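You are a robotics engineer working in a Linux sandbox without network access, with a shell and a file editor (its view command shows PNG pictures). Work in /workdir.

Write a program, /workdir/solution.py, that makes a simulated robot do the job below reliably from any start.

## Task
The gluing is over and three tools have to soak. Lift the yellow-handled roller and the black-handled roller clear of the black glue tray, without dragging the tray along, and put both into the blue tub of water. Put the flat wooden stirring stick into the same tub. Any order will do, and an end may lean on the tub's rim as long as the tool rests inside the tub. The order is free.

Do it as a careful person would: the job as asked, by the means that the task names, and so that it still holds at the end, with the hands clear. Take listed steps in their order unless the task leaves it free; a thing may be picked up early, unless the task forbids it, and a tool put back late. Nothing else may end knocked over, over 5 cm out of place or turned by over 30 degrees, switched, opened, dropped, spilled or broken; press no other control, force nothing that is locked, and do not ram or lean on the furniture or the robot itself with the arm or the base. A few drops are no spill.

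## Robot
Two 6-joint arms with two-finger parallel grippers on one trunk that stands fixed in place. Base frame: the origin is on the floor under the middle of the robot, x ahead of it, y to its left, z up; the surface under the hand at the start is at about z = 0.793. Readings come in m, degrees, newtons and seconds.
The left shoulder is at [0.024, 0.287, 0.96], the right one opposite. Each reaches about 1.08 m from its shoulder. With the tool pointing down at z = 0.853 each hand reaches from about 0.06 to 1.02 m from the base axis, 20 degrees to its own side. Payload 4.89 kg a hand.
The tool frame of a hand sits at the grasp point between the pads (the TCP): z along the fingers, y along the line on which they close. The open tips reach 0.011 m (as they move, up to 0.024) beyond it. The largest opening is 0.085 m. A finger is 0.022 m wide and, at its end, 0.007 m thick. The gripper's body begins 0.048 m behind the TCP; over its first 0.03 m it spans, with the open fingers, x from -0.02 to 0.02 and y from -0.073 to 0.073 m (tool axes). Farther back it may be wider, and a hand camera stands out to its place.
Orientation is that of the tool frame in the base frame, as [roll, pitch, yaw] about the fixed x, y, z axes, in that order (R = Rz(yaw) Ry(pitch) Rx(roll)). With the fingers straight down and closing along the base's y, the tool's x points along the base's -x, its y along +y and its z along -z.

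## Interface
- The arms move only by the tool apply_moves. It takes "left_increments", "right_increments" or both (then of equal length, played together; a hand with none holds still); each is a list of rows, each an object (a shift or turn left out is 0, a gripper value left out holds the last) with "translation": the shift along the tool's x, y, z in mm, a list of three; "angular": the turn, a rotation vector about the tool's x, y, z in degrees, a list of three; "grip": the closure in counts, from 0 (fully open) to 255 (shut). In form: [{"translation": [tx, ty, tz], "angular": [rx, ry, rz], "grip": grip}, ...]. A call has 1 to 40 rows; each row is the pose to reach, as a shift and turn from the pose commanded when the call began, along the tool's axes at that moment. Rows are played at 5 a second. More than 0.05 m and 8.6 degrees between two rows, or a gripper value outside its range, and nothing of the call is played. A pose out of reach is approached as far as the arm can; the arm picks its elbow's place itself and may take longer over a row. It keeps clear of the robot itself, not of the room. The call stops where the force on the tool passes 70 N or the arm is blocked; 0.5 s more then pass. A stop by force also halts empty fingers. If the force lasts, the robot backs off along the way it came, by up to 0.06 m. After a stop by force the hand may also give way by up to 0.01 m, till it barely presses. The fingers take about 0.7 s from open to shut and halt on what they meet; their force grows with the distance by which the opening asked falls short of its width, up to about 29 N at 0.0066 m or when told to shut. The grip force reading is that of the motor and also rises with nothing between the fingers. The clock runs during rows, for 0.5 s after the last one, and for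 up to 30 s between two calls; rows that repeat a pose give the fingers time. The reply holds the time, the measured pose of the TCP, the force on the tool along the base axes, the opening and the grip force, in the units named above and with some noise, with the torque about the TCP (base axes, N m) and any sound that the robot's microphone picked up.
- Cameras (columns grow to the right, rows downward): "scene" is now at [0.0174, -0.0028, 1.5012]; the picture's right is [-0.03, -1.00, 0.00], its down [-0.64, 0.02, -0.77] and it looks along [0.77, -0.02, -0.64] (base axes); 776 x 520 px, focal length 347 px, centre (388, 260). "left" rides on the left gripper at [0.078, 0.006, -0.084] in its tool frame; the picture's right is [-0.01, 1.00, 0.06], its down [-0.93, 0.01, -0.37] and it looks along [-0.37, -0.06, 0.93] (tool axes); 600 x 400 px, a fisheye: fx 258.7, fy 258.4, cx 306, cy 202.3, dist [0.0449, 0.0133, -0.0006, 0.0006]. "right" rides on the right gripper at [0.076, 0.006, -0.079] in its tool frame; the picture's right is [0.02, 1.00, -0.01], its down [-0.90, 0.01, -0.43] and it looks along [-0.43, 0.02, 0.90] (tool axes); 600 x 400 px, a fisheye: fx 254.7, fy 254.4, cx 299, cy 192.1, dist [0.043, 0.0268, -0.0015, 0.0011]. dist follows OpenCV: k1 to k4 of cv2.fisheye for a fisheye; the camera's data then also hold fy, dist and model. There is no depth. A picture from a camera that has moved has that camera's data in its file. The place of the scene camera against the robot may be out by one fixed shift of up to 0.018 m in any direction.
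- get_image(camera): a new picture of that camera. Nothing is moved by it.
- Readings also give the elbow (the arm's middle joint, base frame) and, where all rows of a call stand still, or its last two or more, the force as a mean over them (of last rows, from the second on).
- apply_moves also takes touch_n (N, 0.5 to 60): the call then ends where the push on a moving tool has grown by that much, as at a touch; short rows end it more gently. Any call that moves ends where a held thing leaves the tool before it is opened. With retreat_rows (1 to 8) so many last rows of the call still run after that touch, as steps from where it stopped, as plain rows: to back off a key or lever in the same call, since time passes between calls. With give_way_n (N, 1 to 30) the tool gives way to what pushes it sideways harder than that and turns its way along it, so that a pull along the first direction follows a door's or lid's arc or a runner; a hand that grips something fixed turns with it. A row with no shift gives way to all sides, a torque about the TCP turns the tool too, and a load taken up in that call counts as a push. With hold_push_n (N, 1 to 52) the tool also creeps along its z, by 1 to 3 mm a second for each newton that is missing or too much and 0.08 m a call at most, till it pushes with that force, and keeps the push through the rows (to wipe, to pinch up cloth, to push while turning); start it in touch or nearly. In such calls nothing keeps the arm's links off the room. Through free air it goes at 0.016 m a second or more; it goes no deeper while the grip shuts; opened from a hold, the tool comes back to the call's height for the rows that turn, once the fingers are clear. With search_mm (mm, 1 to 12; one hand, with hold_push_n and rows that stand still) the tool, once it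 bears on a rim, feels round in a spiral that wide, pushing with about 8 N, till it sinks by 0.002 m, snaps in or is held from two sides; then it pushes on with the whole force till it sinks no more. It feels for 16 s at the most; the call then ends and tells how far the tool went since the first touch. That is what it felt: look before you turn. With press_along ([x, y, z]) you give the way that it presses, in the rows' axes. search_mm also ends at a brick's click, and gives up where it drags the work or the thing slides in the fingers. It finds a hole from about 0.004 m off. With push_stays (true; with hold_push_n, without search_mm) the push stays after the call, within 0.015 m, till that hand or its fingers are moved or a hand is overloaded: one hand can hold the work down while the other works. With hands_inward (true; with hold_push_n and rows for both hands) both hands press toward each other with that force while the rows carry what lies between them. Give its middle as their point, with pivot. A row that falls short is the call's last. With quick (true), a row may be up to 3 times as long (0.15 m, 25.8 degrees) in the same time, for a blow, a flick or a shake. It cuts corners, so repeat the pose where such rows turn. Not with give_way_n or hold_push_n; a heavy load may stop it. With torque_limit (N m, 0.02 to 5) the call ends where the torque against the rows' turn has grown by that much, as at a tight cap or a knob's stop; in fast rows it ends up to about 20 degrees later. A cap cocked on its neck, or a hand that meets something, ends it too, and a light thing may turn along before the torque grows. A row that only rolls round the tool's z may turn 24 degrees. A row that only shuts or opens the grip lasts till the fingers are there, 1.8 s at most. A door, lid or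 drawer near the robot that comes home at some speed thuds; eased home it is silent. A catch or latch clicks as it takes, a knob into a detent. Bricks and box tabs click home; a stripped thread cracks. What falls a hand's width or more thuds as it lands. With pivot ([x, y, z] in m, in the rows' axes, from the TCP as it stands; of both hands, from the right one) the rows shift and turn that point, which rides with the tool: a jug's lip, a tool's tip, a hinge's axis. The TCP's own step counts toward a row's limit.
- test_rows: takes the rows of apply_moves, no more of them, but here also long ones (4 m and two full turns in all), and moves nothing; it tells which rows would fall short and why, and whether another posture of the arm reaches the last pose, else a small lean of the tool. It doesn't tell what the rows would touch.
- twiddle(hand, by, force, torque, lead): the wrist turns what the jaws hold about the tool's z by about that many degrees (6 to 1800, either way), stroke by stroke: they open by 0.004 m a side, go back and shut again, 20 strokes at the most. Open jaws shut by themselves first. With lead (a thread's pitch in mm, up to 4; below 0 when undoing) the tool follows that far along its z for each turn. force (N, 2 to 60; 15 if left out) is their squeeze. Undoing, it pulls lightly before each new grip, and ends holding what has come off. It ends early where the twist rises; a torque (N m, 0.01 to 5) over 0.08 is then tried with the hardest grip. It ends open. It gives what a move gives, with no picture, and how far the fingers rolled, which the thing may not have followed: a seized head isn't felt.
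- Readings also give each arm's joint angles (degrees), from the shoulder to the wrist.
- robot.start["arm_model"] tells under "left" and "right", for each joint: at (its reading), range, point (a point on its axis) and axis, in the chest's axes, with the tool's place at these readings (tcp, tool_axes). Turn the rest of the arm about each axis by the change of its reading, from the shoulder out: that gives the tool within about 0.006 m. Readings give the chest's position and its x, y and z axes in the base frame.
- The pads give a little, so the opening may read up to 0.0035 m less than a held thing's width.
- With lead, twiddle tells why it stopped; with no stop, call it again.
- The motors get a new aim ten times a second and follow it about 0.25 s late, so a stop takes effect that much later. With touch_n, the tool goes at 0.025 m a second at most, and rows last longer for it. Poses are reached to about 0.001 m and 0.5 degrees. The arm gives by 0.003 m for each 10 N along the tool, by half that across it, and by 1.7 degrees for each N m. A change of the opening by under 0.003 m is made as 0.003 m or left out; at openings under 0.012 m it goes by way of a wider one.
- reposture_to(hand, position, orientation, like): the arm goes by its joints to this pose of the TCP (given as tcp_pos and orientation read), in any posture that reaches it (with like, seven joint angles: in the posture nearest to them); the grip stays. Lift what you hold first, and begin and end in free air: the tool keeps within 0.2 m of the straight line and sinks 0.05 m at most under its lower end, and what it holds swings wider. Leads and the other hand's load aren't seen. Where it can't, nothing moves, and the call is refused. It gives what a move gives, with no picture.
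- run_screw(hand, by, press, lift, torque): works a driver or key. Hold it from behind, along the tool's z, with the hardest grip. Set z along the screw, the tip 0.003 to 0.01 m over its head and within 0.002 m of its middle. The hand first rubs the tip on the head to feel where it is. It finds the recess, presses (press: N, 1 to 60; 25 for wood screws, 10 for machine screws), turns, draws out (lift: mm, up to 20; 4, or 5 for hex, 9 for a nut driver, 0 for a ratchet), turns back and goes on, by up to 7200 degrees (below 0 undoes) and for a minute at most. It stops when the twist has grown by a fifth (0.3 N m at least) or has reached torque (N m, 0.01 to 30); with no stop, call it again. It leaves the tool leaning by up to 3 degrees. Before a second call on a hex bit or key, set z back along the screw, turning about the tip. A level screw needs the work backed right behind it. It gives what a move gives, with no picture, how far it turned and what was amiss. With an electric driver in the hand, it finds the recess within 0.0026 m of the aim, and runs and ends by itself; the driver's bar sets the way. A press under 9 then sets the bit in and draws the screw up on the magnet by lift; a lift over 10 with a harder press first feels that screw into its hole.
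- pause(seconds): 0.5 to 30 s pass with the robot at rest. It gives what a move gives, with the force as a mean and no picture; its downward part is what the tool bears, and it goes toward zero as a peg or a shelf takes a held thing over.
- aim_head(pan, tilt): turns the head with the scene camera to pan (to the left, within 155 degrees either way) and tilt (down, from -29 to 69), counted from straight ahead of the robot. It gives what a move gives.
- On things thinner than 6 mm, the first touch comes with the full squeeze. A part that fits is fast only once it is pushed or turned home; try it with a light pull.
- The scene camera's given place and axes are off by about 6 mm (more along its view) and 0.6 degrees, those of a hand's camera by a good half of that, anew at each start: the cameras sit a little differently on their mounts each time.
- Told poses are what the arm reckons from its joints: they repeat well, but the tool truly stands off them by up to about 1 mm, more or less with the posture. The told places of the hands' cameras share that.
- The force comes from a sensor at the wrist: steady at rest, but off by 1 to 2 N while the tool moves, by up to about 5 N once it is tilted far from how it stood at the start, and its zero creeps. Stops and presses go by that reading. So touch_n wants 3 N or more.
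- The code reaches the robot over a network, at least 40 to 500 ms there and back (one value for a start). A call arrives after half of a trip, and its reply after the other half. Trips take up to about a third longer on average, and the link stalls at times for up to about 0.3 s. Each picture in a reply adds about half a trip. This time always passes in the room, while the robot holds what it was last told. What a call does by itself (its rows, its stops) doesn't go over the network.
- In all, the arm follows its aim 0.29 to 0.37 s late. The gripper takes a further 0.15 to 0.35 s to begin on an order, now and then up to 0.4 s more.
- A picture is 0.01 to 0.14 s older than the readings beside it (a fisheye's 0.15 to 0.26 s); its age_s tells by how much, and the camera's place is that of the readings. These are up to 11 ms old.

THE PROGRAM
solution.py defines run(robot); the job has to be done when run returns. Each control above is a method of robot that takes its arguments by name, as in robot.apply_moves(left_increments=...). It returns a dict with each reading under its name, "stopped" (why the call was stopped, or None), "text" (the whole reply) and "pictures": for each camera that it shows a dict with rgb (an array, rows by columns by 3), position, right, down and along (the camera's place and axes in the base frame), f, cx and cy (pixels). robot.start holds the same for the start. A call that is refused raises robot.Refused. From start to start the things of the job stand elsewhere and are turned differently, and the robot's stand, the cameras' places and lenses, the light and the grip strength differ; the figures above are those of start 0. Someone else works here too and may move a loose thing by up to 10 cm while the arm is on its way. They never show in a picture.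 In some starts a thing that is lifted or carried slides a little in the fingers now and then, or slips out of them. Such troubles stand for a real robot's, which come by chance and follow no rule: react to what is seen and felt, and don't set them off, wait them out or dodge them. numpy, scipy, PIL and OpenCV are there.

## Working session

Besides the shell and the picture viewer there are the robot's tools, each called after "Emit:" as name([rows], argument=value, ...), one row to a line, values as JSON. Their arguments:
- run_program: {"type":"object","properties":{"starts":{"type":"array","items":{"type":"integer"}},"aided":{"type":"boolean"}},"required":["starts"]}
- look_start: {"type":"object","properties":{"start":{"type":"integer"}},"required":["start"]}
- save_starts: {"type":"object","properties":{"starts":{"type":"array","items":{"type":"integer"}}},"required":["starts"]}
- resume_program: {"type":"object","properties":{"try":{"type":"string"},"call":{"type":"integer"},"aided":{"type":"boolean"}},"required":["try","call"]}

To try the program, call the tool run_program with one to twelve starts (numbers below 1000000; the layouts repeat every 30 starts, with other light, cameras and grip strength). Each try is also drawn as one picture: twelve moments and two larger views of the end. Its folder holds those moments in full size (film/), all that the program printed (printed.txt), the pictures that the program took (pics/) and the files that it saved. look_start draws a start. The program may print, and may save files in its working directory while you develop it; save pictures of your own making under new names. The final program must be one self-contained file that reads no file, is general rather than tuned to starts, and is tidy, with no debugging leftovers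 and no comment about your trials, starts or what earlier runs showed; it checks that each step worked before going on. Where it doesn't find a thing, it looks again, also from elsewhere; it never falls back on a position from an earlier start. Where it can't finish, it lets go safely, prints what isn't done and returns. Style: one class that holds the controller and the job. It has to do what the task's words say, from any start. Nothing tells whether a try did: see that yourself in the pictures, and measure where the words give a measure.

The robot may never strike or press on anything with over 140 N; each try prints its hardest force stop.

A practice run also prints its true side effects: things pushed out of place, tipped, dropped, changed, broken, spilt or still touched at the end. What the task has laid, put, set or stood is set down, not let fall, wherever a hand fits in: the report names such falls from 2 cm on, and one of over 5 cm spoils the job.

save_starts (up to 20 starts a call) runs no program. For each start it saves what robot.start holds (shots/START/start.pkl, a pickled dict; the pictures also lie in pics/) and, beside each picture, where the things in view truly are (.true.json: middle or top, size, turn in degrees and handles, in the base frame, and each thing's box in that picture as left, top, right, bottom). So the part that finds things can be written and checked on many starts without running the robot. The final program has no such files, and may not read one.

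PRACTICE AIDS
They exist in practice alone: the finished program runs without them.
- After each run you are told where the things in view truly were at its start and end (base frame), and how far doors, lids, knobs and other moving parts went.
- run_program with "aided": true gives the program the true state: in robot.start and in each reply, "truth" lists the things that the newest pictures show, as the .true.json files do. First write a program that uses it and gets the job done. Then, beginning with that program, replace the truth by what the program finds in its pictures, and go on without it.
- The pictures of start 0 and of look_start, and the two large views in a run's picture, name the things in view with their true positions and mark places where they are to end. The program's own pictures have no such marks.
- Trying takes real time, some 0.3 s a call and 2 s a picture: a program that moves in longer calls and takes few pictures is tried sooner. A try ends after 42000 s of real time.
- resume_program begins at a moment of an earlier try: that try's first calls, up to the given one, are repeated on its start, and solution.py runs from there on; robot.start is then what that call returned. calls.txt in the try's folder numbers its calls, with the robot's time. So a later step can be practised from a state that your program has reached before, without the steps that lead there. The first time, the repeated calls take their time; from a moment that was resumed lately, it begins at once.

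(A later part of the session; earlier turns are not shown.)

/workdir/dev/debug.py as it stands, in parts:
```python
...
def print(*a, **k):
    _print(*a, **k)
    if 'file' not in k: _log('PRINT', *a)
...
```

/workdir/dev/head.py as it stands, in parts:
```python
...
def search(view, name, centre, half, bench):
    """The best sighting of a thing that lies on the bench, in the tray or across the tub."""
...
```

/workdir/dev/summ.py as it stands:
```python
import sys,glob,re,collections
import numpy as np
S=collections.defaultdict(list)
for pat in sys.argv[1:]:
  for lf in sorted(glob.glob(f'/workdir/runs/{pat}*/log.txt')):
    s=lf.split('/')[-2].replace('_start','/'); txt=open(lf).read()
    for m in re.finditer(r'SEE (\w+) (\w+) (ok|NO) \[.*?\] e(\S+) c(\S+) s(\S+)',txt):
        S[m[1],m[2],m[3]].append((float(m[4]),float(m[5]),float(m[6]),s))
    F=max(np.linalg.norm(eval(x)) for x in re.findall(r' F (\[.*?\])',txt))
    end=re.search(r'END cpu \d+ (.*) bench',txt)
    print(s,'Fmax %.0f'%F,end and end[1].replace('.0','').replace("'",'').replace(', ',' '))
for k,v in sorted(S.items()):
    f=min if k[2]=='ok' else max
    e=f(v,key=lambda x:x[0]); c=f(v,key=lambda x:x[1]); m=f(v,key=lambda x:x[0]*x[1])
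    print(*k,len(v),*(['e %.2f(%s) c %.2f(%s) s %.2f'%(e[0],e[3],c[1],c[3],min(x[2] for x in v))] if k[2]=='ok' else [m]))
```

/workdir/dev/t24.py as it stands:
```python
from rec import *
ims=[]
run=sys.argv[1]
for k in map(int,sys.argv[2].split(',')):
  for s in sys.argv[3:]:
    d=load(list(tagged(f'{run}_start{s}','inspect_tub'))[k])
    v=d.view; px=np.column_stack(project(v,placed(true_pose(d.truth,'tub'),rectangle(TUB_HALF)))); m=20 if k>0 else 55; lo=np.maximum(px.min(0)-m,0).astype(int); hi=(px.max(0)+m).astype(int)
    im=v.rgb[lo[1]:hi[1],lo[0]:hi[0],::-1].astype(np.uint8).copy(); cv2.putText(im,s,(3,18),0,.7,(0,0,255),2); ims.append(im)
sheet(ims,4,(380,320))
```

Emit:
run_program(starts=[95,48,18,64,102,100,106,120,139,133,124,125], aided=true)

```text
start 95: the program ran to its end; ended at 313 s after 135 calls; force stops 0; side effects: stirring stick was let fall 2 cm into its place; picture: runs/024_start95/film.png
truly, at the start (base frame, m): yellow glue roller middle [0.791, 0.22, 0.843], turned 87.0 degrees; rinsing tub middle [0.494, 0.077, 0.832], turned -98.0 degrees; black glue roller middle [0.801, 0.32, 0.844], turned -103.0 degrees; stirring stick middle [0.448, -0.287, 0.794], turned 116.0 degrees; roller nap middle [0.67, 0.216, 0.838], turned to -1.5 degrees (shut 0.0, open 360.0); orange squeegee middle [0.789, -0.019, 0.795], turned -124.0 degrees; plain gift box middle [0.851, -0.264, 0.928], turned -90.0 degrees; stationery drawer middle [0.581, -0.003, 0.694], slid to 0.0 (shut 0.0, open 0.3); steel spacing ruler middle [0.85, -0.091, 0.792], turned 0.0 degrees
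truly, at the end (base frame, m): yellow glue roller middle [0.461, 0.04, 0.86], turned -18.0 degrees; rinsing tub middle [0.494, 0.077, 0.832], turned -98.0 degrees; black glue roller middle [0.505, 0.113, 0.864], turned 171.0 degrees; stirring stick middle [0.489, 0.085, 0.826], turned 128.0 degrees; paper scrap middle [0.432, 0.626, 0.795], its own corners [[0.442, 0.637, 0.795], [0.417, 0.631, 0.795], [0.421, 0.615, 0.795], [0.446, 0.621, 0.795]], 100% lying open; spray bottle trigger middle [0.835, -0.716, 1.017], turned to -0.0 degrees (shut 0.0, open 20.0); cardboard glue board middle [0.689, 0.642, 0.796], turned -90.0 degrees; order card middle [0.717, -0.595, 0.792], turned -87.0 degrees; rubber stamp middle [0.726, -0.475, 0.831], turned -90.0 degrees; order card middle [0.717, -0.73, 0.792], turned -94.0 degrees; tool drawer middle [0.579, 0.56, 0.694], slid to 0.0 (shut 0.0, open 0.3)
truly, parts that move: roller nap turns from 0 (shut) to 360 (open) degrees: -1.5 at the start, -1.6 to -1.5 on the way, -1.6 at the end; stationery drawer slides from 0 (shut) to 300 (open) mm: 0 at the start, 0 to 0 on the way, 0 at the end; tool drawer slides from 0 (shut) to 300 (open) mm: 0 at the start, 0 to 0 on the way, 0 at the end; spray bottle trigger turns from 0 (shut) to 20 (open) degrees: -0 at the start, -0 to -0 on the way, -0 at the end; ribbon drawer slides from 0 (shut) to 300 (open) mm: 0 at the start, 0 to 0 on the way, 0 at the end; top drawer unit drawer slides from 0 (shut) to 455 (open) mm: 0 at the start, 0 to 0 on the way, 0 at the end; roller nap turns from 0 (shut) to 360 (open) degrees: -1.5 at the start, -1.5 to -1.5 on the way, -1.5 at the end; roller nap turns from 0 (shut) to 360 (open) degrees: -2 at the start, -2 to -1.8 on the way, -1.8 at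 the end
Setback: the stirring stick is not in the fingers.
All three tools are in the tub.

start 48: the program ran to its end; ended at 328 s after 157 calls; force stops 0; side effects: stirring stick was let fall 3 cm into its place; picture: runs/024_start48/film.png
truly, at the start (base frame, m): yellow glue roller middle [0.79, 0.208, 0.847], turned -91.0 degrees; rinsing tub middle [0.502, 0.047, 0.834], turned -25.0 degrees; black glue roller middle [0.791, 0.302, 0.847], turned -91.0 degrees; stirring stick middle [0.537, -0.363, 0.796], turned 154.0 degrees; plain gift box middle [0.843, -0.288, 0.93], turned -92.0 degrees; orange squeegee middle [0.741, -0.044, 0.797], turned -84.0 degrees; steel spacing ruler middle [0.847, -0.115, 0.795], turned -2.0 degrees; paper strip middle [0.847, 0.035, 0.795], its own corners [[0.682, 0.026, 0.795], [1.012, 0.019, 0.795], [1.012, 0.044, 0.795], [0.682, 0.051, 0.795]], 100% lying open; stationery drawer middle [0.581, -0.018, 0.696], slid to 0.0 (shut 0.0, open 0.3); paper strip middle [0.848, 0.069, 0.795], its own corners [[0.683, 0.062, 0.795], [1.012, 0.051, 0.795], [1.013, 0.076, 0.795], [0.683, 0.087, 0.795]], 100% lying open; rubber stamp middle [0.711, -0.494, 0.833], turned -92.0 degrees
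truly, at the end (base frame, m): yellow glue roller middle [0.521, -0.01, 0.862], turned 43.0 degrees; rinsing tub middle [0.502, 0.047, 0.834], turned -25.0 degrees; black glue roller middle [0.472, 0.069, 0.866], turned -115.0 degrees; stirring stick middle [0.5, 0.044, 0.829], turned 117.0 degrees; paper scrap middle [0.452, 0.615, 0.798], its own corners [[0.463, 0.626, 0.798], [0.438, 0.621, 0.797], [0.442, 0.604, 0.797], [0.467, 0.609, 0.798]], 100% lying open; spray bottle trigger middle [0.813, -0.739, 1.02], turned to -0.0 degrees (shut 0.0, open 20.0); order card middle [0.698, -0.614, 0.795], turned -89.0 degrees; rubber stamp middle [0.711, -0.494, 0.833], turned -92.0 degrees; cardboard glue board middle [0.71, 0.623, 0.799], turned -92.0 degrees; order card middle [0.694, -0.749, 0.795], turned -96.0 degrees; ribbon drawer middle [0.566, -0.53, 0.696], slid to 0.0 (shut 0.0, open 0.3)
truly, parts that move: stationery drawer slides from 0 (shut) to 300 (open) mm: 0 at the start, 0 to 0 on the way, 0 at the end; tool drawer slides from 0 (shut) to 300 (open) mm: 0 at the start, 0 to 0 on the way, 0 at the end; spray bottle trigger turns from 0 (shut) to 20 (open) degrees: -0 at the start, -0 to -0 on the way, -0 at the end; ribbon drawer slides from 0 (shut) to 300 (open) mm: 0 at the start, 0 to 0 on the way, 0 at the end; top drawer unit drawer slides from 0 (shut) to 455 (open) mm: 0 at the start, 0 to 0 on the way, 0 at the end; roller nap turns from 0 (shut) to 360 (open) degrees: -1.5 at the start, -23.2 to -0.4 on the way, -23.2 at the end; roller nap turns from 0 (shut) to 360 (open) degrees: -1.6 at the start, -1.6 to -1.6 on the way, -1.6 at the end; roller nap turns from 0 (shut) to 360 (open) degrees: -1.5 at the start, -1.5 to -1.5 on the way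, -1.5 at the end
Setback: the stirring stick is not where it was seen.
All three tools are in the tub.

start 18: the program ran to its end; ended at 270 s after 143 calls; force stops 0; side effects: stirring stick was let fall 2 cm into its place; picture: runs/024_start18/film.png
truly, at the start (base frame, m): yellow glue roller middle [0.79, 0.208, 0.847], turned -91.0 degrees; rinsing tub middle [0.502, 0.047, 0.834], turned -25.0 degrees; black glue roller middle [0.791, 0.302, 0.847], turned -91.0 degrees; stirring stick middle [0.537, -0.363, 0.796], turned 154.0 degrees; plain gift box middle [0.842, -0.288, 0.93], turned -92.0 degrees; orange squeegee middle [0.741, -0.044, 0.797], turned -84.0 degrees
truly, at the end (base frame, m): yellow glue roller middle [0.527, -0.015, 0.864], turned 39.0 degrees; rinsing tub middle [0.502, 0.047, 0.834], turned -25.0 degrees; black glue roller middle [0.464, 0.07, 0.868], turned -116.0 degrees; stirring stick middle [0.503, 0.051, 0.829], turned 108.0 degrees; paper scrap middle [0.453, 0.615, 0.798], its own corners [[0.463, 0.626, 0.798], [0.438, 0.621, 0.797], [0.442, 0.604, 0.797], [0.467, 0.609, 0.798]], 100% lying open; spray bottle trigger middle [0.812, -0.739, 1.02], turned to -0.0 degrees (shut 0.0, open 20.0); order card middle [0.698, -0.614, 0.795], turned -89.0 degrees; cardboard glue board middle [0.71, 0.623, 0.799], turned -92.0 degrees; rubber stamp middle [0.711, -0.495, 0.833], turned -92.0 degrees; order card middle [0.694, -0.749, 0.795], turned -96.0 degrees; ribbon drawer middle [0.566, -0.53, 0.696], slid to 0.0 (shut 0.0, open 0.3)
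truly, parts that move: tool drawer slides from 0 (shut) to 300 (open) mm: 0 at the start, 0 to 0 on the way, 0 at the end; spray bottle trigger turns from 0 (shut) to 20 (open) degrees: -0 at the start, -0 to -0 on the way, -0 at the end; ribbon drawer slides from 0 (shut) to 300 (open) mm: 0 at the start, 0 to 0 on the way, 0 at the end; stationery drawer slides from 0 (shut) to 300 (open) mm: 0 at the start, 0 to 0 on the way, 0 at the end; top drawer unit drawer slides from 0 (shut) to 455 (open) mm: 0 at the start, 0 to 0 on the way, 0 at the end; roller nap turns from 0 (shut) to 360 (open) degrees: -1.5 at the start, -29.2 to -1.5 on the way, -29.2 at the end; roller nap turns from 0 (shut) to 360 (open) degrees: -1.6 at the start, -1.6 to -1.5 on the way, -1.5 at the end; roller nap turns from 0 (shut) to 360 (open) degrees: -1.5 at the start, -1.6 to -1.5 on the way, -1.5 at the end
All three tools are in the tub.

start 64: the program ran to its end; ended at 289 s after 115 calls; force stops 0; side effects: stirring stick was let fall 3 cm into its place; picture: runs/024_start64/film.png
truly, at the start (base frame, m): yellow glue roller middle [0.826, 0.209, 0.853], turned -86.0 degrees; rinsing tub middle [0.546, -0.203, 0.84], turned -66.0 degrees; black glue roller middle [0.819, 0.303, 0.853], turned -86.0 degrees; stirring stick middle [0.494, -0.444, 0.802], turned 93.0 degrees; glue tray middle [0.919, 0.28, 0.823], turned -86.0 degrees; roller nap middle [0.938, 0.323, 0.849], turned to -1.6 degrees (shut 0.0, open 360.0); roller nap middle [0.945, 0.229, 0.849], turned to -1.5 degrees (shut 0.0, open 360.0); paper strip middle [0.894, 0.147, 0.801], its own corners [[0.729, 0.134, 0.801], [1.059, 0.134, 0.801], [1.059, 0.159, 0.801], [0.729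, 0.159, 0.801]], 100% lying open; paper strip middle [0.894, 0.113, 0.801], its own corners [[0.729, 0.098, 0.801], [1.059, 0.102, 0.801], [1.059, 0.127, 0.801], [0.729, 0.123, 0.801]], 100% lying open; orange squeegee middle [0.744, -0.036, 0.803], turned -57.0 degrees; paper strip middle [0.895, 0.075, 0.801], its own corners [[0.73, 0.062, 0.801], [1.06, 0.062, 0.801], [1.06, 0.087, 0.801], [0.73, 0.087, 0.801]], 100% lying open
truly, at the end (base frame, m): yellow glue roller middle [0.54, -0.251, 0.867], turned 13.0 degrees; rinsing tub middle [0.546, -0.203, 0.84], turned -66.0 degrees; black glue roller middle [0.535, -0.162, 0.873], turned -158.0 degrees; stirring stick middle [0.54, -0.204, 0.835], turned 72.0 degrees; paper scrap middle [0.48, 0.607, 0.804], its own corners [[0.491, 0.618, 0.804], [0.466, 0.612, 0.803], [0.47, 0.595, 0.803], [0.495, 0.601, 0.804]], 100% lying open; cardboard glue board middle [0.737, 0.624, 0.805], turned -90.0 degrees; spray bottle trigger middle [0.887, -0.734, 1.026], turned to -0.0 degrees (shut 0.0, open 20.0); order card middle [0.769, -0.613, 0.801], turned -87.0 degrees; rubber stamp middle [0.778, -0.493, 0.839], turned -90.0 degrees
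truly, parts that move: roller nap turns from 0 (shut) to 360 (open) degrees: -1.6 at the start, -1.6 to -1.6 on the way, -1.6 at the end; roller nap turns from 0 (shut) to 360 (open) degrees: -1.5 at the start, -1.5 to -1.5 on the way, -1.5 at the end; spray bottle trigger turns from 0 (shut) to 20 (open) degrees: -0 at the start, -0 to -0 on the way, -0 at the end; stationery drawer slides from 0 (shut) to 300 (open) mm: 0 at the start, 0 to 0 on the way, 0 at the end; ribbon drawer slides from 0 (shut) to 300 (open) mm: 0 at the start, 0 to 0 on the way, 0 at the end; top drawer unit drawer slides from 0 (shut) to 455 (open) mm: 0 at the start, 0 to 0 on the way, 0 at the end; tool drawer slides from 0 (shut) to 300 (open) mm: 0 at the start, 0 to 0 on the way, 0 at the end; roller nap turns from 0 (shut) to 360 (open) degrees: -1.5 at the start, -1.5 to -1.5 on the way, -1.5 at the end
All three tools are in the tub.

start 102: the program ran to its end; ended at 380 s after 158 calls; force stops 0; side effects: stirring stick was let fall 3 cm into its place; picture: runs/024_start102/film.png
truly, at the start (base frame, m): yellow glue roller middle [0.794, 0.191, 0.848], turned -91.0 degrees; rinsing tub middle [0.514, -0.146, 0.835], turned -55.0 degrees; black glue roller middle [0.795, 0.285, 0.848], turned -91.0 degrees; stirring stick middle [0.566, -0.425, 0.797], turned -15.0 degrees; plain gift box middle [0.842, -0.309, 0.931], turned -92.0 degrees; orange squeegee middle [0.755, -0.058, 0.798], turned -69.0 degrees
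truly, at the end (base frame, m): yellow glue roller middle [0.512, -0.196, 0.863], turned 27.0 degrees; rinsing tub middle [0.514, -0.146, 0.835], turned -55.0 degrees; black glue roller middle [0.497, -0.113, 0.867], turned -145.0 degrees; stirring stick middle [0.52, -0.157, 0.828], turned -7.0 degrees; paper scrap middle [0.458, 0.597, 0.798], its own corners [[0.469, 0.608, 0.798], [0.444, 0.603, 0.798], [0.447, 0.586, 0.798], [0.473, 0.591, 0.798]], 100% lying open; spray bottle trigger middle [0.809, -0.76, 1.02], turned to -0.0 degrees (shut 0.0, open 20.0); order card middle [0.695, -0.634, 0.795], turned -89.0 degrees; rubber stamp middle [0.709, -0.515, 0.834], turned -92.0 degrees; cardboard glue board middle [0.716, 0.603, 0.8], turned -92.0 degrees; order card middle [0.69, -0.769, 0.795], turned -96.0 degrees; ribbon drawer middle [0.564, -0.549, 0.697], slid to 0.0 (shut 0.0, open 0.3)
truly, parts that move: spray bottle trigger turns from 0 (shut) to 20 (open) degrees: -0 at the start, -0 to -0 on the way, -0 at the end; ribbon drawer slides from 0 (shut) to 300 (open) mm: 0 at the start, 0 to 0 on the way, 0 at the end; stationery drawer slides from 0 (shut) to 300 (open) mm: 0 at the start, 0 to 0 on the way, 0 at the end; top drawer unit drawer slides from 0 (shut) to 455 (open) mm: 0 at the start, 0 to 0 on the way, 0 at the end; roller nap turns from 0 (shut) to 360 (open) degrees: -1.6 at the start, -1.6 to -1.6 on the way, -1.6 at the end; roller nap turns from 0 (shut) to 360 (open) degrees: -1.5 at the start, -1.5 to -1.5 on the way, -1.5 at the end; tool drawer slides from 0 (shut) to 300 (open) mm: 0 at the start, 0 to 0 on the way, 0 at the end; roller nap turns from 0 (shut) to 360 (open) degrees: 0.4 at the start, 0.4 to 0.4 on the way, 0.4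 at the end
Setback: the stirring stick is not in the fingers.
Setback: the stirring stick is not in the fingers.
All three tools are in the tub.

start 100: the program ran to its end; ended at 284 s after 112 calls; force stops 0; side effects: stirring stick was let fall 3 cm into its place; picture: runs/024_start100/film.png
truly, at the start (base frame, m): yellow glue roller middle [0.811, 0.327, 0.855], turned -87.0 degrees; rinsing tub middle [0.561, 0.12, 0.842], turned 39.0 degrees; black glue roller middle [0.806, 0.42, 0.855], turned -87.0 degrees; stirring stick middle [0.573, -0.274, 0.804], turned 89.0 degrees; orange squeegee middle [0.768, 0.06, 0.805], turned -102.0 degrees; stationery drawer middle [0.643, 0.064, 0.704], slid to 0.0 (shut 0.0, open 0.3)
truly, at the end (base frame, m): yellow glue roller middle [0.512, 0.114, 0.87], turned -62.0 degrees; rinsing tub middle [0.561, 0.12, 0.842], turned 39.0 degrees; black glue roller middle [0.595, 0.139, 0.875], turned 128.0 degrees; stirring stick middle [0.563, 0.13, 0.837], turned 84.0 degrees; paper scrap middle [0.424, 0.672, 0.806], its own corners [[0.433, 0.684, 0.805], [0.409, 0.675, 0.805], [0.415, 0.659, 0.805], [0.439, 0.668, 0.806]], 100% lying open; cardboard glue board middle [0.678, 0.717, 0.807], turned -83.0 degrees; tool drawer middle [0.578, 0.623, 0.704], slid to 0.0 (shut 0.0, open 0.3)
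truly, parts that move: stationery drawer slides from 0 (shut) to 300 (open) mm: 0 at the start, 0 to 0 on the way, 0 at the end; tool drawer slides from 0 (shut) to 300 (open) mm: 0 at the start, 0 to 0 on the way, 0 at the end; ribbon drawer slides from 0 (shut) to 300 (open) mm: 0 at the start, 0 to 0 on the way, 0 at the end; top drawer unit drawer slides from 0 (shut) to 455 (open) mm: 0 at the start, 0 to 0 on the way, 0 at the end; roller nap turns from 0 (shut) to 360 (open) degrees: -1.5 at the start, -21.3 to -1.5 on the way, -1.5 at the end; roller nap turns from 0 (shut) to 360 (open) degrees: -1.6 at the start, -1.6 to -1.6 on the way, -1.6 at the end; roller nap turns from 0 (shut) to 360 (open) degrees: -1.5 at the start, -1.5 to -1.5 on the way, -1.5 at the end; roller nap turns from 0 (shut) to 360 (open) degrees: -1.2 at the start, -1.2 to -1.2 on the way, -1.2 at the end
All three tools are in the tub.

start 106: the program ran to its end; ended at 372 s after 172 calls; force stops 0; side effects: stirring stick was let fall 3 cm into its place; picture: runs/024_start106/film.png
truly, at the start (base frame, m): yellow glue roller middle [0.862, 0.159, 0.856], turned -93.0 degrees; rinsing tub middle [0.642, -0.074, 0.843], turned 177.0 degrees; black glue roller middle [0.867, 0.253, 0.856], turned -93.0 degrees; stirring stick middle [0.657, -0.248, 0.805], turned 149.0 degrees
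truly, at the end (base frame, m): yellow glue roller middle [0.68, -0.106, 0.871], turned 81.0 degrees; rinsing tub middle [0.642, -0.074, 0.843], turned 177.0 degrees; black glue roller middle [0.606, -0.065, 0.875], turned -93.0 degrees; stirring stick middle [0.636, -0.077, 0.838], turned 137.0 degrees; paper scrap middle [0.537, 0.561, 0.807], its own corners [[0.549, 0.571, 0.807], [0.523, 0.567, 0.806], [0.526, 0.55, 0.806], [0.552, 0.555, 0.807]], 100% lying open; rubber stamp middle [0.773, -0.554, 0.842], turned -93.0 degrees; order card middle [0.757, -0.673, 0.804], turned -90.0 degrees; spray bottle trigger middle [0.869, -0.801, 1.029], turned to -0.0 degrees (shut 0.0, open 20.0)
truly, parts that move: spray bottle trigger turns from 0 (shut) to 20 (open) degrees: -0 at the start, -0 to -0 on the way, -0 at the end; ribbon drawer slides from 0 (shut) to 300 (open) mm: 0 at the start, 0 to 0 on the way, 0 at the end; stationery drawer slides from 0 (shut) to 300 (open) mm: 0 at the start, 0 to 0 on the way, 0 at the end; roller nap turns from 0 (shut) to 360 (open) degrees: -1.5 at the start, -11.7 to -0.6 on the way, -11.6 at the end; roller nap turns from 0 (shut) to 360 (open) degrees: -1.6 at the start, -1.6 to -0.7 on the way, -0.7 at the end; roller nap turns from 0 (shut) to 360 (open) degrees: -1.5 at the start, -1.5 to -1.5 on the way, -1.5 at the end; tool drawer slides from 0 (shut) to 300 (open) mm: 0 at the start, 0 to 0 on the way, 0 at the end; roller nap turns from 0 (shut) to 360 (open) degrees: -0.9 at the start, -0.9 to -0.9 on the way, -0.9 at the end
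Setback: the stirring stick is not where it was seen.
Setback: something comes up with the black-handled roller.
All three tools are in the tub.

start 120: the program ran to its end; ended at 280 s after 116 calls; force stops 0; side effects: none; picture: runs/024_start120/film.png
truly, at the start (base frame, m): yellow glue roller middle [0.868, 0.177, 0.845], turned -88.0 degrees; rinsing tub middle [0.601, -0.088, 0.833], turned -160.0 degrees; black glue roller middle [0.865, 0.271, 0.845], turned -88.0 degrees; stirring stick middle [0.701, -0.463, 0.795], turned -103.0 degrees; plain gift box middle [0.912, -0.316, 0.929], turned -100.0 degrees; glue tray middle [0.964, 0.243, 0.816], turned -88.0 degrees; paper strip middle [0.923, 0.104, 0.793], its own corners [[0.758, 0.1, 0.793], [1.087, 0.084, 0.793], [1.089, 0.109, 0.793], [0.759, 0.125, 0.793]], 100% lying open; orange squeegee middle [0.818, -0.075, 0.796], turned -99.0 degrees; paper strip middle [0.922, 0.071, 0.793], its own corners [[0.756, 0.064, 0.793], [1.086, 0.052, 0.793], [1.087, 0.077, 0.793], [0.757, 0.089, 0.793]], 100% lying open; roller nap middle [0.988, 0.192, 0.841], turned to -1.5 degrees (shut 0.0, open 360.0)
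truly, at the end (base frame, m): yellow glue roller middle [0.648, -0.103, 0.861], turned 104.0 degrees; rinsing tub middle [0.601, -0.088, 0.833], turned -160.0 degrees; black glue roller middle [0.564, -0.095, 0.864], turned -70.0 degrees; stirring stick middle [0.608, -0.088, 0.826], turned -113.0 degrees; paper scrap middle [0.532, 0.584, 0.796], its own corners [[0.543, 0.595, 0.796], [0.518, 0.59, 0.796], [0.521, 0.573, 0.796], [0.546, 0.578, 0.796]], 100% lying open; rubber stamp middle [0.776, -0.529, 0.832], turned -92.0 degrees; order card middle [0.761, -0.648, 0.793], turned -89.0 degrees; spray bottle trigger middle [0.874, -0.775, 1.018], turned to -0.0 degrees (shut 0.0, open 20.0); cardboard glue board middle [0.789, 0.589, 0.797], turned -92.0 degrees
truly, parts that move: roller nap turns from 0 (shut) to 360 (open) degrees: -1.5 at the start, -30.2 to -1.1 on the way, -30.2 at the end; spray bottle trigger turns from 0 (shut) to 20 (open) degrees: -0 at the start, -0 to -0 on the way, -0 at the end; stationery drawer slides from 0 (shut) to 300 (open) mm: 0 at the start, 0 to 0 on the way, 0 at the end; ribbon drawer slides from 0 (shut) to 300 (open) mm: 0 at the start, 0 to 0 on the way, 0 at the end; top drawer unit drawer slides from 0 (shut) to 455 (open) mm: 0 at the start, 0 to 0 on the way, 0 at the end; roller nap turns from 0 (shut) to 360 (open) degrees: -1.6 at the start, -1.6 to -1.6 on the way, -1.6 at the end; roller nap turns from 0 (shut) to 360 (open) degrees: -1.5 at the start, -1.5 to -1.5 on the way, -1.5 at the end; tool drawer slides from 0 (shut) to 300 (open) mm: 0 at the start, 0 to 0 on the way, 0 at the end
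All three tools are in the tub.

start 139: the program ran to its end; ended at 252 s after 113 calls; force stops 0; side effects: none; picture: runs/024_start139/film.png
truly, at the start (base frame, m): yellow glue roller middle [0.809, 0.293, 0.843], turned -84.0 degrees; rinsing tub middle [0.561, 0.051, 0.831], turned -48.0 degrees; black glue roller middle [0.799, 0.386, 0.843], turned -84.0 degrees; stirring stick middle [0.608, -0.412, 0.793], turned 12.0 degrees; plain gift box middle [0.885, -0.187, 0.927], turned -90.0 degrees; orange squeegee middle [0.764, 0.047, 0.794], turned -82.0 degrees
truly, at the end (base frame, m): yellow glue roller middle [0.569, 0.002, 0.858], turned 32.0 degrees; rinsing tub middle [0.561, 0.051, 0.831], turned -48.0 degrees; black glue roller middle [0.535, 0.085, 0.864], turned -139.0 degrees; stirring stick middle [0.554, 0.054, 0.825], turned -1.0 degrees; paper scrap middle [0.432, 0.671, 0.794], its own corners [[0.442, 0.683, 0.794], [0.417, 0.676, 0.794], [0.422, 0.66, 0.794], [0.446, 0.667, 0.794]], 100% lying open; cardboard glue board middle [0.687, 0.704, 0.795], turned -86.0 degrees; tool drawer middle [0.583, 0.615, 0.693], slid to 0.0 (shut 0.0, open 0.3)
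truly, parts that move: tool drawer slides from 0 (shut) to 300 (open) mm: 0 at the start, 0 to 0 on the way, 0 at the end; stationery drawer slides from 0 (shut) to 300 (open) mm: 0 at the start, 0 to 0 on the way, 0 at the end; spray bottle trigger turns from 0 (shut) to 20 (open) degrees: -0 at the start, -0 to -0 on the way, -0 at the end; ribbon drawer slides from 0 (shut) to 300 (open) mm: 0 at the start, 0 to 0 on the way, 0 at the end; top drawer unit drawer slides from 0 (shut) to 455 (open) mm: 0 at the start, 0 to 0 on the way, 0 at the end; roller nap turns from 0 (shut) to 360 (open) degrees: -1.6 at the start, -1.6 to -1.6 on the way, -1.6 at the end; roller nap turns from 0 (shut) to 360 (open) degrees: -1.5 at the start, -1.5 to -1.5 on the way, -1.5 at the end; roller nap turns from 0 (shut) to 360 (open) degrees: -1.3 at the start, -1.3 to -1.3 on the way, -1.3 at the end
All three tools are in the tub.

start 133: the program ran to its end; ended at 268 s after 112 calls; force stops 0; side effects: stirring stick was let fall 3 cm into its place; picture: runs/024_start133/film.png
truly, at the start (base frame, m): yellow glue roller middle [0.729, 0.326, 0.844], turned -82.0 degrees; rinsing tub middle [0.488, 0.183, 0.831], turned 121.0 degrees; black glue roller middle [0.717, 0.419, 0.844], turned -82.0 degrees; stirring stick middle [0.53, -0.15, 0.793], turned -53.0 degrees; orange squeegee middle [0.714, 0.064, 0.794], turned -91.0 degrees; plain gift box middle [0.836, -0.154, 0.927], turned -76.0 degrees
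truly, at the end (base frame, m): yellow glue roller middle [0.482, 0.133, 0.86], turned 24.0 degrees; rinsing tub middle [0.488, 0.183, 0.831], turned 121.0 degrees; black glue roller middle [0.474, 0.218, 0.863], turned -149.0 degrees; stirring stick middle [0.491, 0.171, 0.824], turned -14.0 degrees; paper scrap middle [0.344, 0.675, 0.795], its own corners [[0.354, 0.688, 0.795], [0.329, 0.679, 0.794], [0.335, 0.663, 0.794], [0.359, 0.672, 0.795]], 100% lying open; cardboard glue board middle [0.598, 0.722, 0.796], turned -83.0 degrees; tool drawer middle [0.498, 0.627, 0.693], slid to 0.0 (shut 0.0, open 0.3); spray bottle trigger middle [0.904, -0.609, 1.017], turned to -0.0 degrees (shut 0.0, open 20.0)
truly, parts that move: tool drawer slides from 0 (shut) to 300 (open) mm: 0 at the start, 0 to 0 on the way, 0 at the end; spray bottle trigger turns from 0 (shut) to 20 (open) degrees: -0 at the start, -0 to -0 on the way, -0 at the end; stationery drawer slides from 0 (shut) to 300 (open) mm: 0 at the start, 0 to 0 on the way, 0 at the end; roller nap turns from 0 (shut) to 360 (open) degrees: -1.5 at the start, -12 to -1.5 on the way, -12 at the end; ribbon drawer slides from 0 (shut) to 300 (open) mm: 0 at the start, 0 to 0 on the way, 0 at the end; roller nap turns from 0 (shut) to 360 (open) degrees: -1.6 at the start, -1.6 to -1.5 on the way, -1.5 at the end; roller nap turns from 0 (shut) to 360 (open) degrees: -1.5 at the start, -1.5 to -1.5 on the way, -1.5 at the end; roller nap turns from 0 (shut) to 360 (open) degrees: -1 at the start, -1 to -1 on the way, -1 at the end
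All three tools are in the tub.

start 124: the program ran to its end; ended at 261 s after 115 calls; force stops 0; side effects: stirring stick was let fall 3 cm into its place; picture: runs/024_start124/film.png
truly, at the start (base frame, m): yellow glue roller middle [0.826, 0.209, 0.853], turned -86.0 degrees; rinsing tub middle [0.546, -0.203, 0.84], turned -66.0 degrees; black glue roller middle [0.819, 0.303, 0.853], turned -86.0 degrees; stirring stick middle [0.494, -0.444, 0.802], turned 93.0 degrees; orange squeegee middle [0.744, -0.036, 0.803], turned -57.0 degrees
truly, at the end (base frame, m): yellow glue roller middle [0.534, -0.253, 0.868], turned 16.0 degrees; rinsing tub middle [0.546, -0.203, 0.84], turned -66.0 degrees; black glue roller middle [0.536, -0.168, 0.872], turned -156.0 degrees; stirring stick middle [0.543, -0.203, 0.835], turned 76.0 degrees; paper scrap middle [0.48, 0.607, 0.804], its own corners [[0.491, 0.618, 0.804], [0.466, 0.612, 0.803], [0.47, 0.595, 0.803], [0.495, 0.601, 0.804]], 100% lying open; cardboard glue board middle [0.737, 0.624, 0.805], turned -90.0 degrees; spray bottle trigger middle [0.887, -0.734, 1.026], turned to -0.0 degrees (shut 0.0, open 20.0); order card middle [0.769, -0.613, 0.801], turned -87.0 degrees; rubber stamp middle [0.778, -0.493, 0.839], turned -90.0 degrees
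truly, parts that move: spray bottle trigger turns from 0 (shut) to 20 (open) degrees: -0 at the start, -0 to -0 on the way, -0 at the end; stationery drawer slides from 0 (shut) to 300 (open) mm: 0 at the start, 0 to 0 on the way, 0 at the end; ribbon drawer slides from 0 (shut) to 300 (open) mm: 0 at the start, 0 to 0 on the way, 0 at the end; top drawer unit drawer slides from 0 (shut) to 455 (open) mm: 0 at the start, 0 to 0 on the way, 0 at the end; roller nap turns from 0 (shut) to 360 (open) degrees: -1.6 at the start, -1.8 to -1.6 on the way, -1.8 at the end; roller nap turns from 0 (shut) to 360 (open) degrees: -1.5 at the start, -1.5 to -1.5 on the way, -1.5 at the end; tool drawer slides from 0 (shut) to 300 (open) mm: 0 at the start, 0 to 0 on the way, 0 at the end; roller nap turns from 0 (shut) to 360 (open) degrees: -1.3 at the start, -1.3 to -1.3 on the way, -1.3 at the end
All three tools are in the tub.

start 125: the program ran to its end; ended at 280 s after 114 calls; force stops 0; side effects: stirring stick was let fall 2 cm into its place; picture: runs/024_start125/film.png
truly, at the start (base frame, m): yellow glue roller middle [0.791, 0.22, 0.843], turned 87.0 degrees; rinsing tub middle [0.494, 0.077, 0.832], turned -98.0 degrees; black glue roller middle [0.801, 0.32, 0.844], turned -103.0 degrees; stirring stick middle [0.448, -0.287, 0.794], turned 116.0 degrees; roller nap middle [0.67, 0.216, 0.838], turned to -1.5 degrees (shut 0.0, open 360.0); plain gift box middle [0.851, -0.264, 0.928], turned -90.0 degrees; paper scrap middle [0.432, 0.626, 0.795], its own corners [[0.442, 0.637, 0.795], [0.417, 0.631, 0.795], [0.421, 0.615, 0.795], [0.446, 0.621, 0.795]], 100% lying open; orange squeegee middle [0.789, -0.019, 0.795], turned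 -124.0 degrees; cardboard glue board middle [0.689, 0.642, 0.796], turned -90.0 degrees
truly, at the end (base frame, m): yellow glue roller middle [0.458, 0.041, 0.859], turned -18.0 degrees; rinsing tub middle [0.494, 0.077, 0.832], turned -98.0 degrees; black glue roller middle [0.503, 0.115, 0.864], turned 169.0 degrees; stirring stick middle [0.487, 0.071, 0.825], turned 124.0 degrees; paper scrap middle [0.432, 0.626, 0.795], its own corners [[0.442, 0.637, 0.795], [0.417, 0.631, 0.795], [0.421, 0.615, 0.795], [0.446, 0.621, 0.795]], 100% lying open; spray bottle trigger middle [0.835, -0.716, 1.017], turned to -0.0 degrees (shut 0.0, open 20.0); cardboard glue board middle [0.689, 0.642, 0.796], turned -90.0 degrees; order card middle [0.717, -0.595, 0.792], turned -87.0 degrees; rubber stamp middle [0.726, -0.475, 0.831], turned -90.0 degrees; order card middle [0.717, -0.73, 0.792], turned -94.0 degrees; tool drawer middle [0.579, 0.56, 0.694], slid to 0.0 (shut 0.0, open 0.3)
truly, parts that move: roller nap turns from 0 (shut) to 360 (open) degrees: -1.5 at the start, -1.6 to -1.5 on the way, -1.6 at the end; tool drawer slides from 0 (shut) to 300 (open) mm: 0 at the start, 0 to 0 on the way, 0 at the end; spray bottle trigger turns from 0 (shut) to 20 (open) degrees: -0 at the start, -0 to -0 on the way, -0 at the end; stationery drawer slides from 0 (shut) to 300 (open) mm: 0 at the start, 0 to 0 on the way, 0 at the end; ribbon drawer slides from 0 (shut) to 300 (open) mm: 0 at the start, 0 to 0 on the way, 0 at the end; top drawer unit drawer slides from 0 (shut) to 455 (open) mm: 0 at the start, 0 to 0 on the way, 0 at the end; roller nap turns from 0 (shut) to 360 (open) degrees: -1.9 at the start, -1.9 to -1.6 on the way, -1.6 at the end; roller nap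 turns from 0 (shut) to 360 (open) degrees: -1.5 at the start, -1.5 to -1.5 on the way, -1.5 at the end
All three tools are in the tub.
```

```bash
cd /workdir/dev; python3 summ.py 024; cd ..; sed -E 's/ +/ /g' runs/024_start106/log.txt | grep -v picture | cut -c1-140 | grep -B5 -A4 "comes up"; echo; for s in 95 102; do sed -E 's/ +/ /g' runs/024_start$s/log.txt | grep -v picture | cut -c1-170 | grep -B5 "not in the fingers"; done; cd dev; python3 t24.py 024 -1 95 48 18 64 102 100 106 120 139 133 124 125
```

```text
024/100 Fmax 7 {black: [105 -17 9 180 13 5] yellow: [-102 38 10 -2 17 29] stick: [16 10 -56 44 6 -0]}
024/102 Fmax 5 {black: [-100 14 9 2 15 6] yellow: [103 -39 9 180 17 31] stick: [12 -1 -48 47 10 0]}
024/106 Fmax 5 {black: [-99 16 6 2 15 7] yellow: [103 -40 8 -179 19 22] stick: [-5 -4 -45 -40 1 0]}
024/120 Fmax 5 {black: [-100 14 7 2 15 10] yellow: [103 -42 8 -180 16 19] stick: [8 -3 -47 47 -0 0]}
024/124 Fmax 2 {black: [-100 15 10 2 16 4] yellow: [104 -40 8 -179 15 33] stick: [-6 0 -39 139 10 0]}
024/125 Fmax 7 {black: [103 -15 9 -180 15 9] yellow: [-102 40 11 -1 17 26] stick: [-9 4 -47 -136 10 0]}
024/133 Fmax 4 {black: [-100 15 8 2 15 7] yellow: [101 -39 10 -180 18 -169] stick: [12 -3 -52 45 10 0]}
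024/139 Fmax 7 {black: [-106 15 10 -0 15 3] yellow: [103 -37 10 179 17 34] stick: [-6 -2 -50 47 11 0]}
024/18 Fmax 4 {black: [-105 19 0 -0 14 6] yellow: [107 -76 9 161 15 20] stick: [-2 7 -49 -49 -6 0]}
024/48 Fmax 5 {black: [-98 18 -1 2 14 5] yellow: [99 -71 8 163 18 4] stick: [-3 1 -54 -39 -5 0]}
024/64 Fmax 6 {black: [-104 19 11 -1 16 7] yellow: [103 -33 9 180 17 38] stick: [-1 -6 -50 138 -2 0]}
024/95 Fmax 5 {black: [100 -17 9 -179 17 8] yellow: [-102 36 10 -1 16 30] stick: [5 3 -46 -133 3 0]}
calibrate fingers ok 24 e 0.79(024/124) c 1.00(024/100) s 1.00
contents black NO 30 (0.51, 1.0, 0.6, '024/124')
contents black ok 24 e 0.85(024/125) c 0.97(024/125) s 0.87
contents stick NO 15 (0.7, 0.4, 1.0, '024/95')
contents stick ok 39 e 0.84(024/100) c 0.83(024/124) s 0.41
contents yellow NO 42 (0.53, 1.0, 0.58, '024/125')
contents yellow ok 12 e 0.87(024/133) c 0.98(024/48) s 0.97
find black ok 26 e 0.72(024/125) c 0.98(024/139) s 1.00
find stick ok 34 e 0.74(024/18) c 0.87(024/125) s 0.98
find yellow ok 24 e 0.92(024/102) c 0.95(024/95) s 1.00
inspect_tub tub ok 54 e 0.81(024/102) c 0.85(024/124) s 0.63
refit black ok 26 e 0.70(024/125) c 0.86(024/64) s 0.51
refit stick NO 2 (0.35, 1.0, 1.0, '024/106')
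refit stick ok 32 e 0.84(024/64) c 0.96(024/125) s 1.00
refit yellow ok 24 e 0.75(024/64) c 0.92(024/95) s 0.55
survey box ok 12 e 0.86(024/48) c 0.42(024/102) s 0.86
survey tub ok 12 e 0.89(024/139) c 0.80(024/139) s 0.77
watch_load black ok 24 e 0.70(024/102) c 1.00(024/100) s 0.20
watch_load stick ok 24 e 0.75(024/18) c 0.89(024/102) s 0.66
watch_load yellow ok 25 e 0.80(024/95) c 0.78(024/48) s 0.24
watch_tub tub ok 73 e 0.76(024/48) c 0.67(024/124) s 0.33
 SEE refit black ok [800.8 266.8 858.4 -2.4 2.1 -0.6] e0.81 c1.00 s0.60 err [-0.2 -0.4 0. 0.6 0.1]
77 t172 l 3 [776.3 268.1 897.2 -2.5 2.2 -0.1] F [-0.2, 0.0, 0.9] w42.4 
78 t176 l 19 [776. 268.2 862.9 -2.5 2.2 -0.1] F [0.1, -0.7, 0.0] w42.4 
79 t178 l 2 [775.9 268.3 863. -2.5 2.2 0.2] F [0.1, -1.0, -0.2] w17.2 
80 t181 l 9 [775.3 268.2 887.8 -2.5 2.3 0.2] F [-0.4, 0.0, -1.6] w17.2 true-in-hand [24.9 -3.5 -0.3]
PRINT Setback: something comes up with the black-handled roller.
81 t184 l 11 [775.9 267.5 863.8 -2.5 1.9 0.2] F [-0.7, -0.5, 0.7] w17.2 true-in-hand [25.3 -3.6 0.1]
82 t186 l 2 [776.1 267.6 863. -2.5 1.9 0.2] F [-0.5, -0.2, 1.0] w47.7 true-in-hand [25.1 -3.8 0.1]
83 t188 l 7 [775.7 267.6 903.3 -2.5 1.9 0.2] F [0.5, -0.1, -0.1] w47.7 
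84 t190 l 8 [ 776.3 267.6 1133. -2.5 0.1 0. ] F [-0.1, -0.8, 0.7] w47.7 

27 t59 r 3 [ 447.8 -287. 831.5 -64.7 0.2 -0. ] F [-0.7, 0.3, 0.3] w29.7 
28 t62 r 14 [ 448.1 -286.8 815.5 -64.7 -0.3 0.1] F [-0.3, 0.6, 1.3] w29.7 TOUCH 
29 t63 r 2 [ 447.8 -286.9 816.4 -64.6 -0.3 0. ] F [-0.5, 0.3, 2.6] w18.1 
30 t66 r 7 [ 447.3 -286.7 822.7 -79.6 -0.3 0.1] F [-0.4, 0.2, -0.2] w18.1 true-in-hand [ 1.1 -22.7 -0.3]
31 t68 r 33 [ 449.1 -292.3 826.4 -79.6 13.8 0. ] F [0.0, -0.8, 0.4] w0.0 stopped in row 9 (right hand): the held thing left the tool; the commanded pose is now the measur
PRINT Setback: the stirring stick is not in the fingers.
28 t56 r 2 [ 565.2 -425.3 819.4 -14.9 -0.3 0. ] F [-0.6, 0.8, 1.8] w17.9 
29 t59 r 9 [ 565.3 -425.4 826.4 -44.9 -0.2 0. ] F [-0.1, 0.6, -1.0] w17.9 true-in-hand [ 0.1 -22.4 0.2]
30 t66 r 33 [ 558.8 -417.8 830.9 -44.8 -24.8 0.2] F [1.1, -1.4, 3.7] w17.9 true-in-hand [ 1.7 -17.2 35.8]
31 t74 r 33 [ 562.7 -423.3 828.6 -45.3 -8.2 -0.1] F [2.2, -0.6, 3.8] w17.6 true-in-hand [ 1.6 -14. 19.2]
32 t79 r 32 [ 564.7 -424.9 825.1 -44.8 -1.7 0.1] F [0.1, 0.8, -0.9] w0.0 stopped in row 26 (right hand): the held thing left the tool; the commanded pose is now the measu
PRINT Setback: the stirring stick is not in the fingers.
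--
50 t114 r 2 [ 563. -423. 819.4 -44.7 -0.2 -0. ] F [-0.1, 1.1, 1.5] w17.9 
51 t122 r 33 [ 555.9 -416.8 830.3 -45.1 -24.6 0.2] F [1.2, -0.7, 3.4] w17.9 true-in-hand [ 2.8 -18.1 35.6]
52 t129 r 33 [ 561. -420.7 829. -44.8 -7.9 -0.2] F [0.6, -1.1, 4.6] w17.6 true-in-hand [ 2.6 -13.5 18.9]
53 t136 r 32 [ 566.4 -426.4 826.5 -44.6 13.4 0.1] F [-0.2, 0.9, -0.3] w17.1 true-in-hand [ 7.7 -28.5 -13.4]
54 t137 r 32 [ 566.3 -426.2 826.8 -44.6 12. 0.1] F [-0.4, 0.6, -0.1] w0.0 stopped in row 1 (right hand): the held thing left the tool; the commanded pose is now the measu
PRINT Setback: the stirring stick is not in the fingers.
```

View /workdir/dev/m1.png

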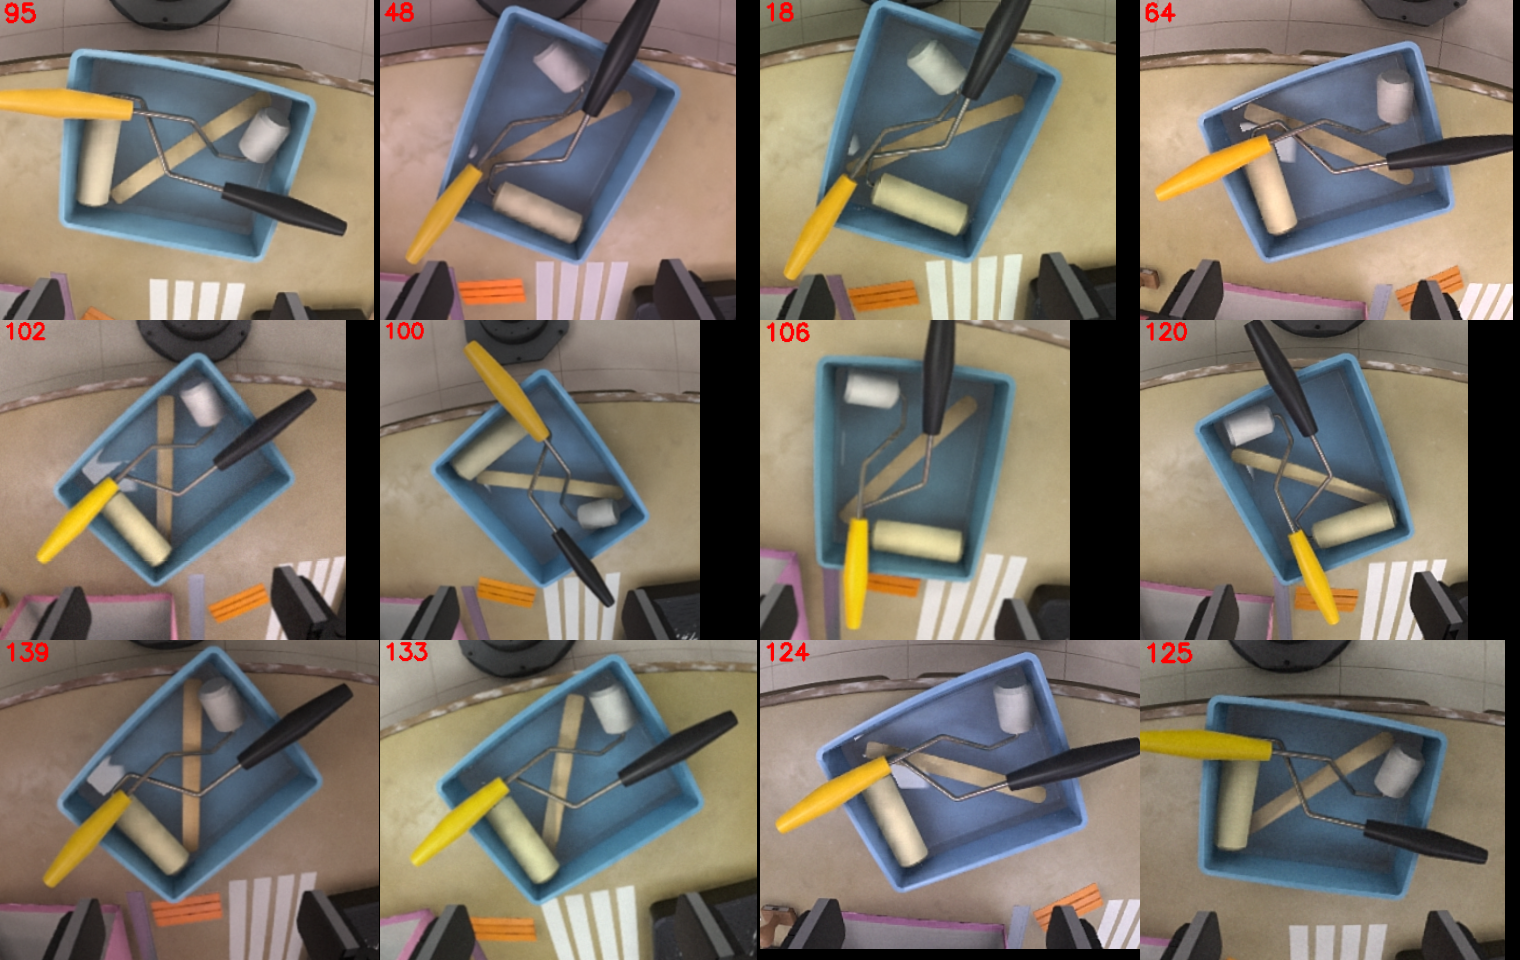

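```bash
cd /workdir; for s in 48 18; do sed -E 's/ +/ /g' runs/024_start$s/log.txt | grep -v picture | cut -c1-130 | awk '/ test /{n++; if(n>0) next} !/ test /{if(n>0) print "   ... tests:", n; n=0} {print}' | grep -E -A8 "watch_load yellow|contents black ok" | grep -E "contents black|watch_|tests|true-in" | head -14; done; python3 - <<'E'
import glob,re,numpy as np
W=[]
for lf in glob.glob('/workdir/runs/0[12]*/log.txt'):
    L=[l for l in open(lf) if ' F [' in l]
    for i,l in enumerate(L):
        if re.search(r' l 9 .*w1\d.*true-in',l) and ' l 2 ' in L[i-1] and ' l 19 ' in L[i-2]:
            f=[eval(re.search(r' F (\[.*?\])',x)[1])[2] for x in L[i-5:i+1]]; W.append(f)
W=np.array(W); print(len(W))
for k,t in (('pre',W[:,2]),('mean4',W[:,:4].mean(1)),('down',W[:,3]),('grip',W[:,4])):
    d=t-W[:,5]; print(k,d.mean().round(2),d.std().round(2),d.max().round(2))
E
```

```text
 SEE contents black ok [418.8 103.9 878.5 -24.8 14.9 2.5] e0.92 c1.00 s0.93 err [ 1.3 -1. -5.9 0.2 -1.1]
 SEE watch_load yellow ok [25.3 -0.5 -5.9 0.6 -0.1 4.5] e0.90 c0.78 s0.32 
 SEE watch_tub tub ok [500.9 47.9 875.1 -24.5 0. 0. ] e0.76 c0.80 s0.47 err [-1.1 0.9 1.1 0.5 0. ]
   ... tests: 14
130 t286 l 37 [ 588.9 -81.8 1019.7 139.7 17.5 -0.5] F [-0.1, 0.5, -1.4] w17.2 true-in-hand [25.4 -7.6 2.5]
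 SEE watch_load yellow ok [24. -0.7 -4.4 -0.1 3.9 3.1] e0.87 c1.00 s0.34 
 SEE watch_tub tub ok [500.8 47. 875.1 -24.9 0. 0. ] e0.78 c0.75 s0.47 err [-1.2 -0. 1.1 0.1 0. ]
   ... tests: 14
148 t296 l 3 [ 587.5 -81. 1017.5 140.5 13.4 0.3] F [0.4, 0.4, -1.6] w17.2 true-in-hand [25.8 -7.3 2.6]
149 t302 l 7 [588.4 -81.2 912.9 140.4 13.2 -0.1] F [0.2, 0.3, -1.3] w17.2 true-in-hand [25.7 -6.8 2.8]
150 t304 l 14 [588.6 -81.3 899.9 140.4 13.1 -0.1] F [0.2, 0.5, -0.6] w17.2 TOUCH true-in-hand [25.9 -6.8 2.9]
151 t306 l 2 [588.6 -81.3 899.9 140.4 13.1 0. ] F [0.5, 0.5, -1.0] w47.6 true-in-hand [39.7 -0.8 11. ]
 SEE contents black ok [419.9 104.5 873.9 -23.5 14.2 5.3] e0.93 c1.00 s0.93 err [ 1.4 -1.4 -10.4 1.5 -1.8]
 SEE contents black ok [410.5 108.8 873.4 -26.1 14. 4. ] e0.95 c1.00 s0.87 err [ -0.6 0.2 -14.1 0.9 -3. ]
 SEE watch_load yellow ok [25. -0.4 -3.7 -0. -0.2 1.9] e0.89 c0.85 s0.32 
 SEE watch_tub tub ok [499.6 47.3 874.8 -25.3 0. 0. ] e0.85 c0.78 s0.44 err [-2.4 0.3 0.8 -0.3 0. ]
   ... tests: 16
116 t233 l 37 [ 581.2 -82.6 1010.4 140.2 17.2 -0.3] F [-0.8, -0.7, 0.2] w17.3 true-in-hand [24.3 -5.7 2.8]
 SEE watch_load yellow ok [29.1 -0. -8.3 0.3 -0.2 1.1] e0.89 c1.00 s0.34 
 SEE watch_tub tub ok [501. 46.7 874.8 -25.3 0. 0. ] e0.82 c0.76 s0.49 err [-1. -0.3 0.8 -0.3 0. ]
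   ... tests: 14
134 t240 l 3 [ 582.2 -82.4 1016.8 139.9 16.9 0. ] F [-0.5, -0.8, -0.2] w17.3 true-in-hand [24.8 -6. 3.1]
135 t246 l 7 [582.2 -82.5 916.8 140.4 16.9 -0. ] F [0.0, -0.6, 0.5] w17.3 true-in-hand [25. -6. 3.1]
136 t248 l 14 [581.8 -82.2 904.6 140. 16.6 -0.1] F [0.1, 0.2, 0.3] w17.3 TOUCH true-in-hand [24.8 -4.9 3.4]
137 t250 l 2 [581.8 -82.2 904.7 140. 16.6 -0.1] F [-0.2, -0.4, 0.6] w47.7 true-in-hand [29.8 -5.3 7.6]
 SEE contents black ok [410.9 108.1 875.7 -25.3 14.3 6.5] e0.91 c1.00 s0.87 err [ -0.5 0.4 -11.8 0.7 -2.7]
87
pre 1.24 0.43 2.5
mean4 1.19 0.36 2.05
down 1.28 0.44 2.4
grip 1.57 0.97 5.9
```

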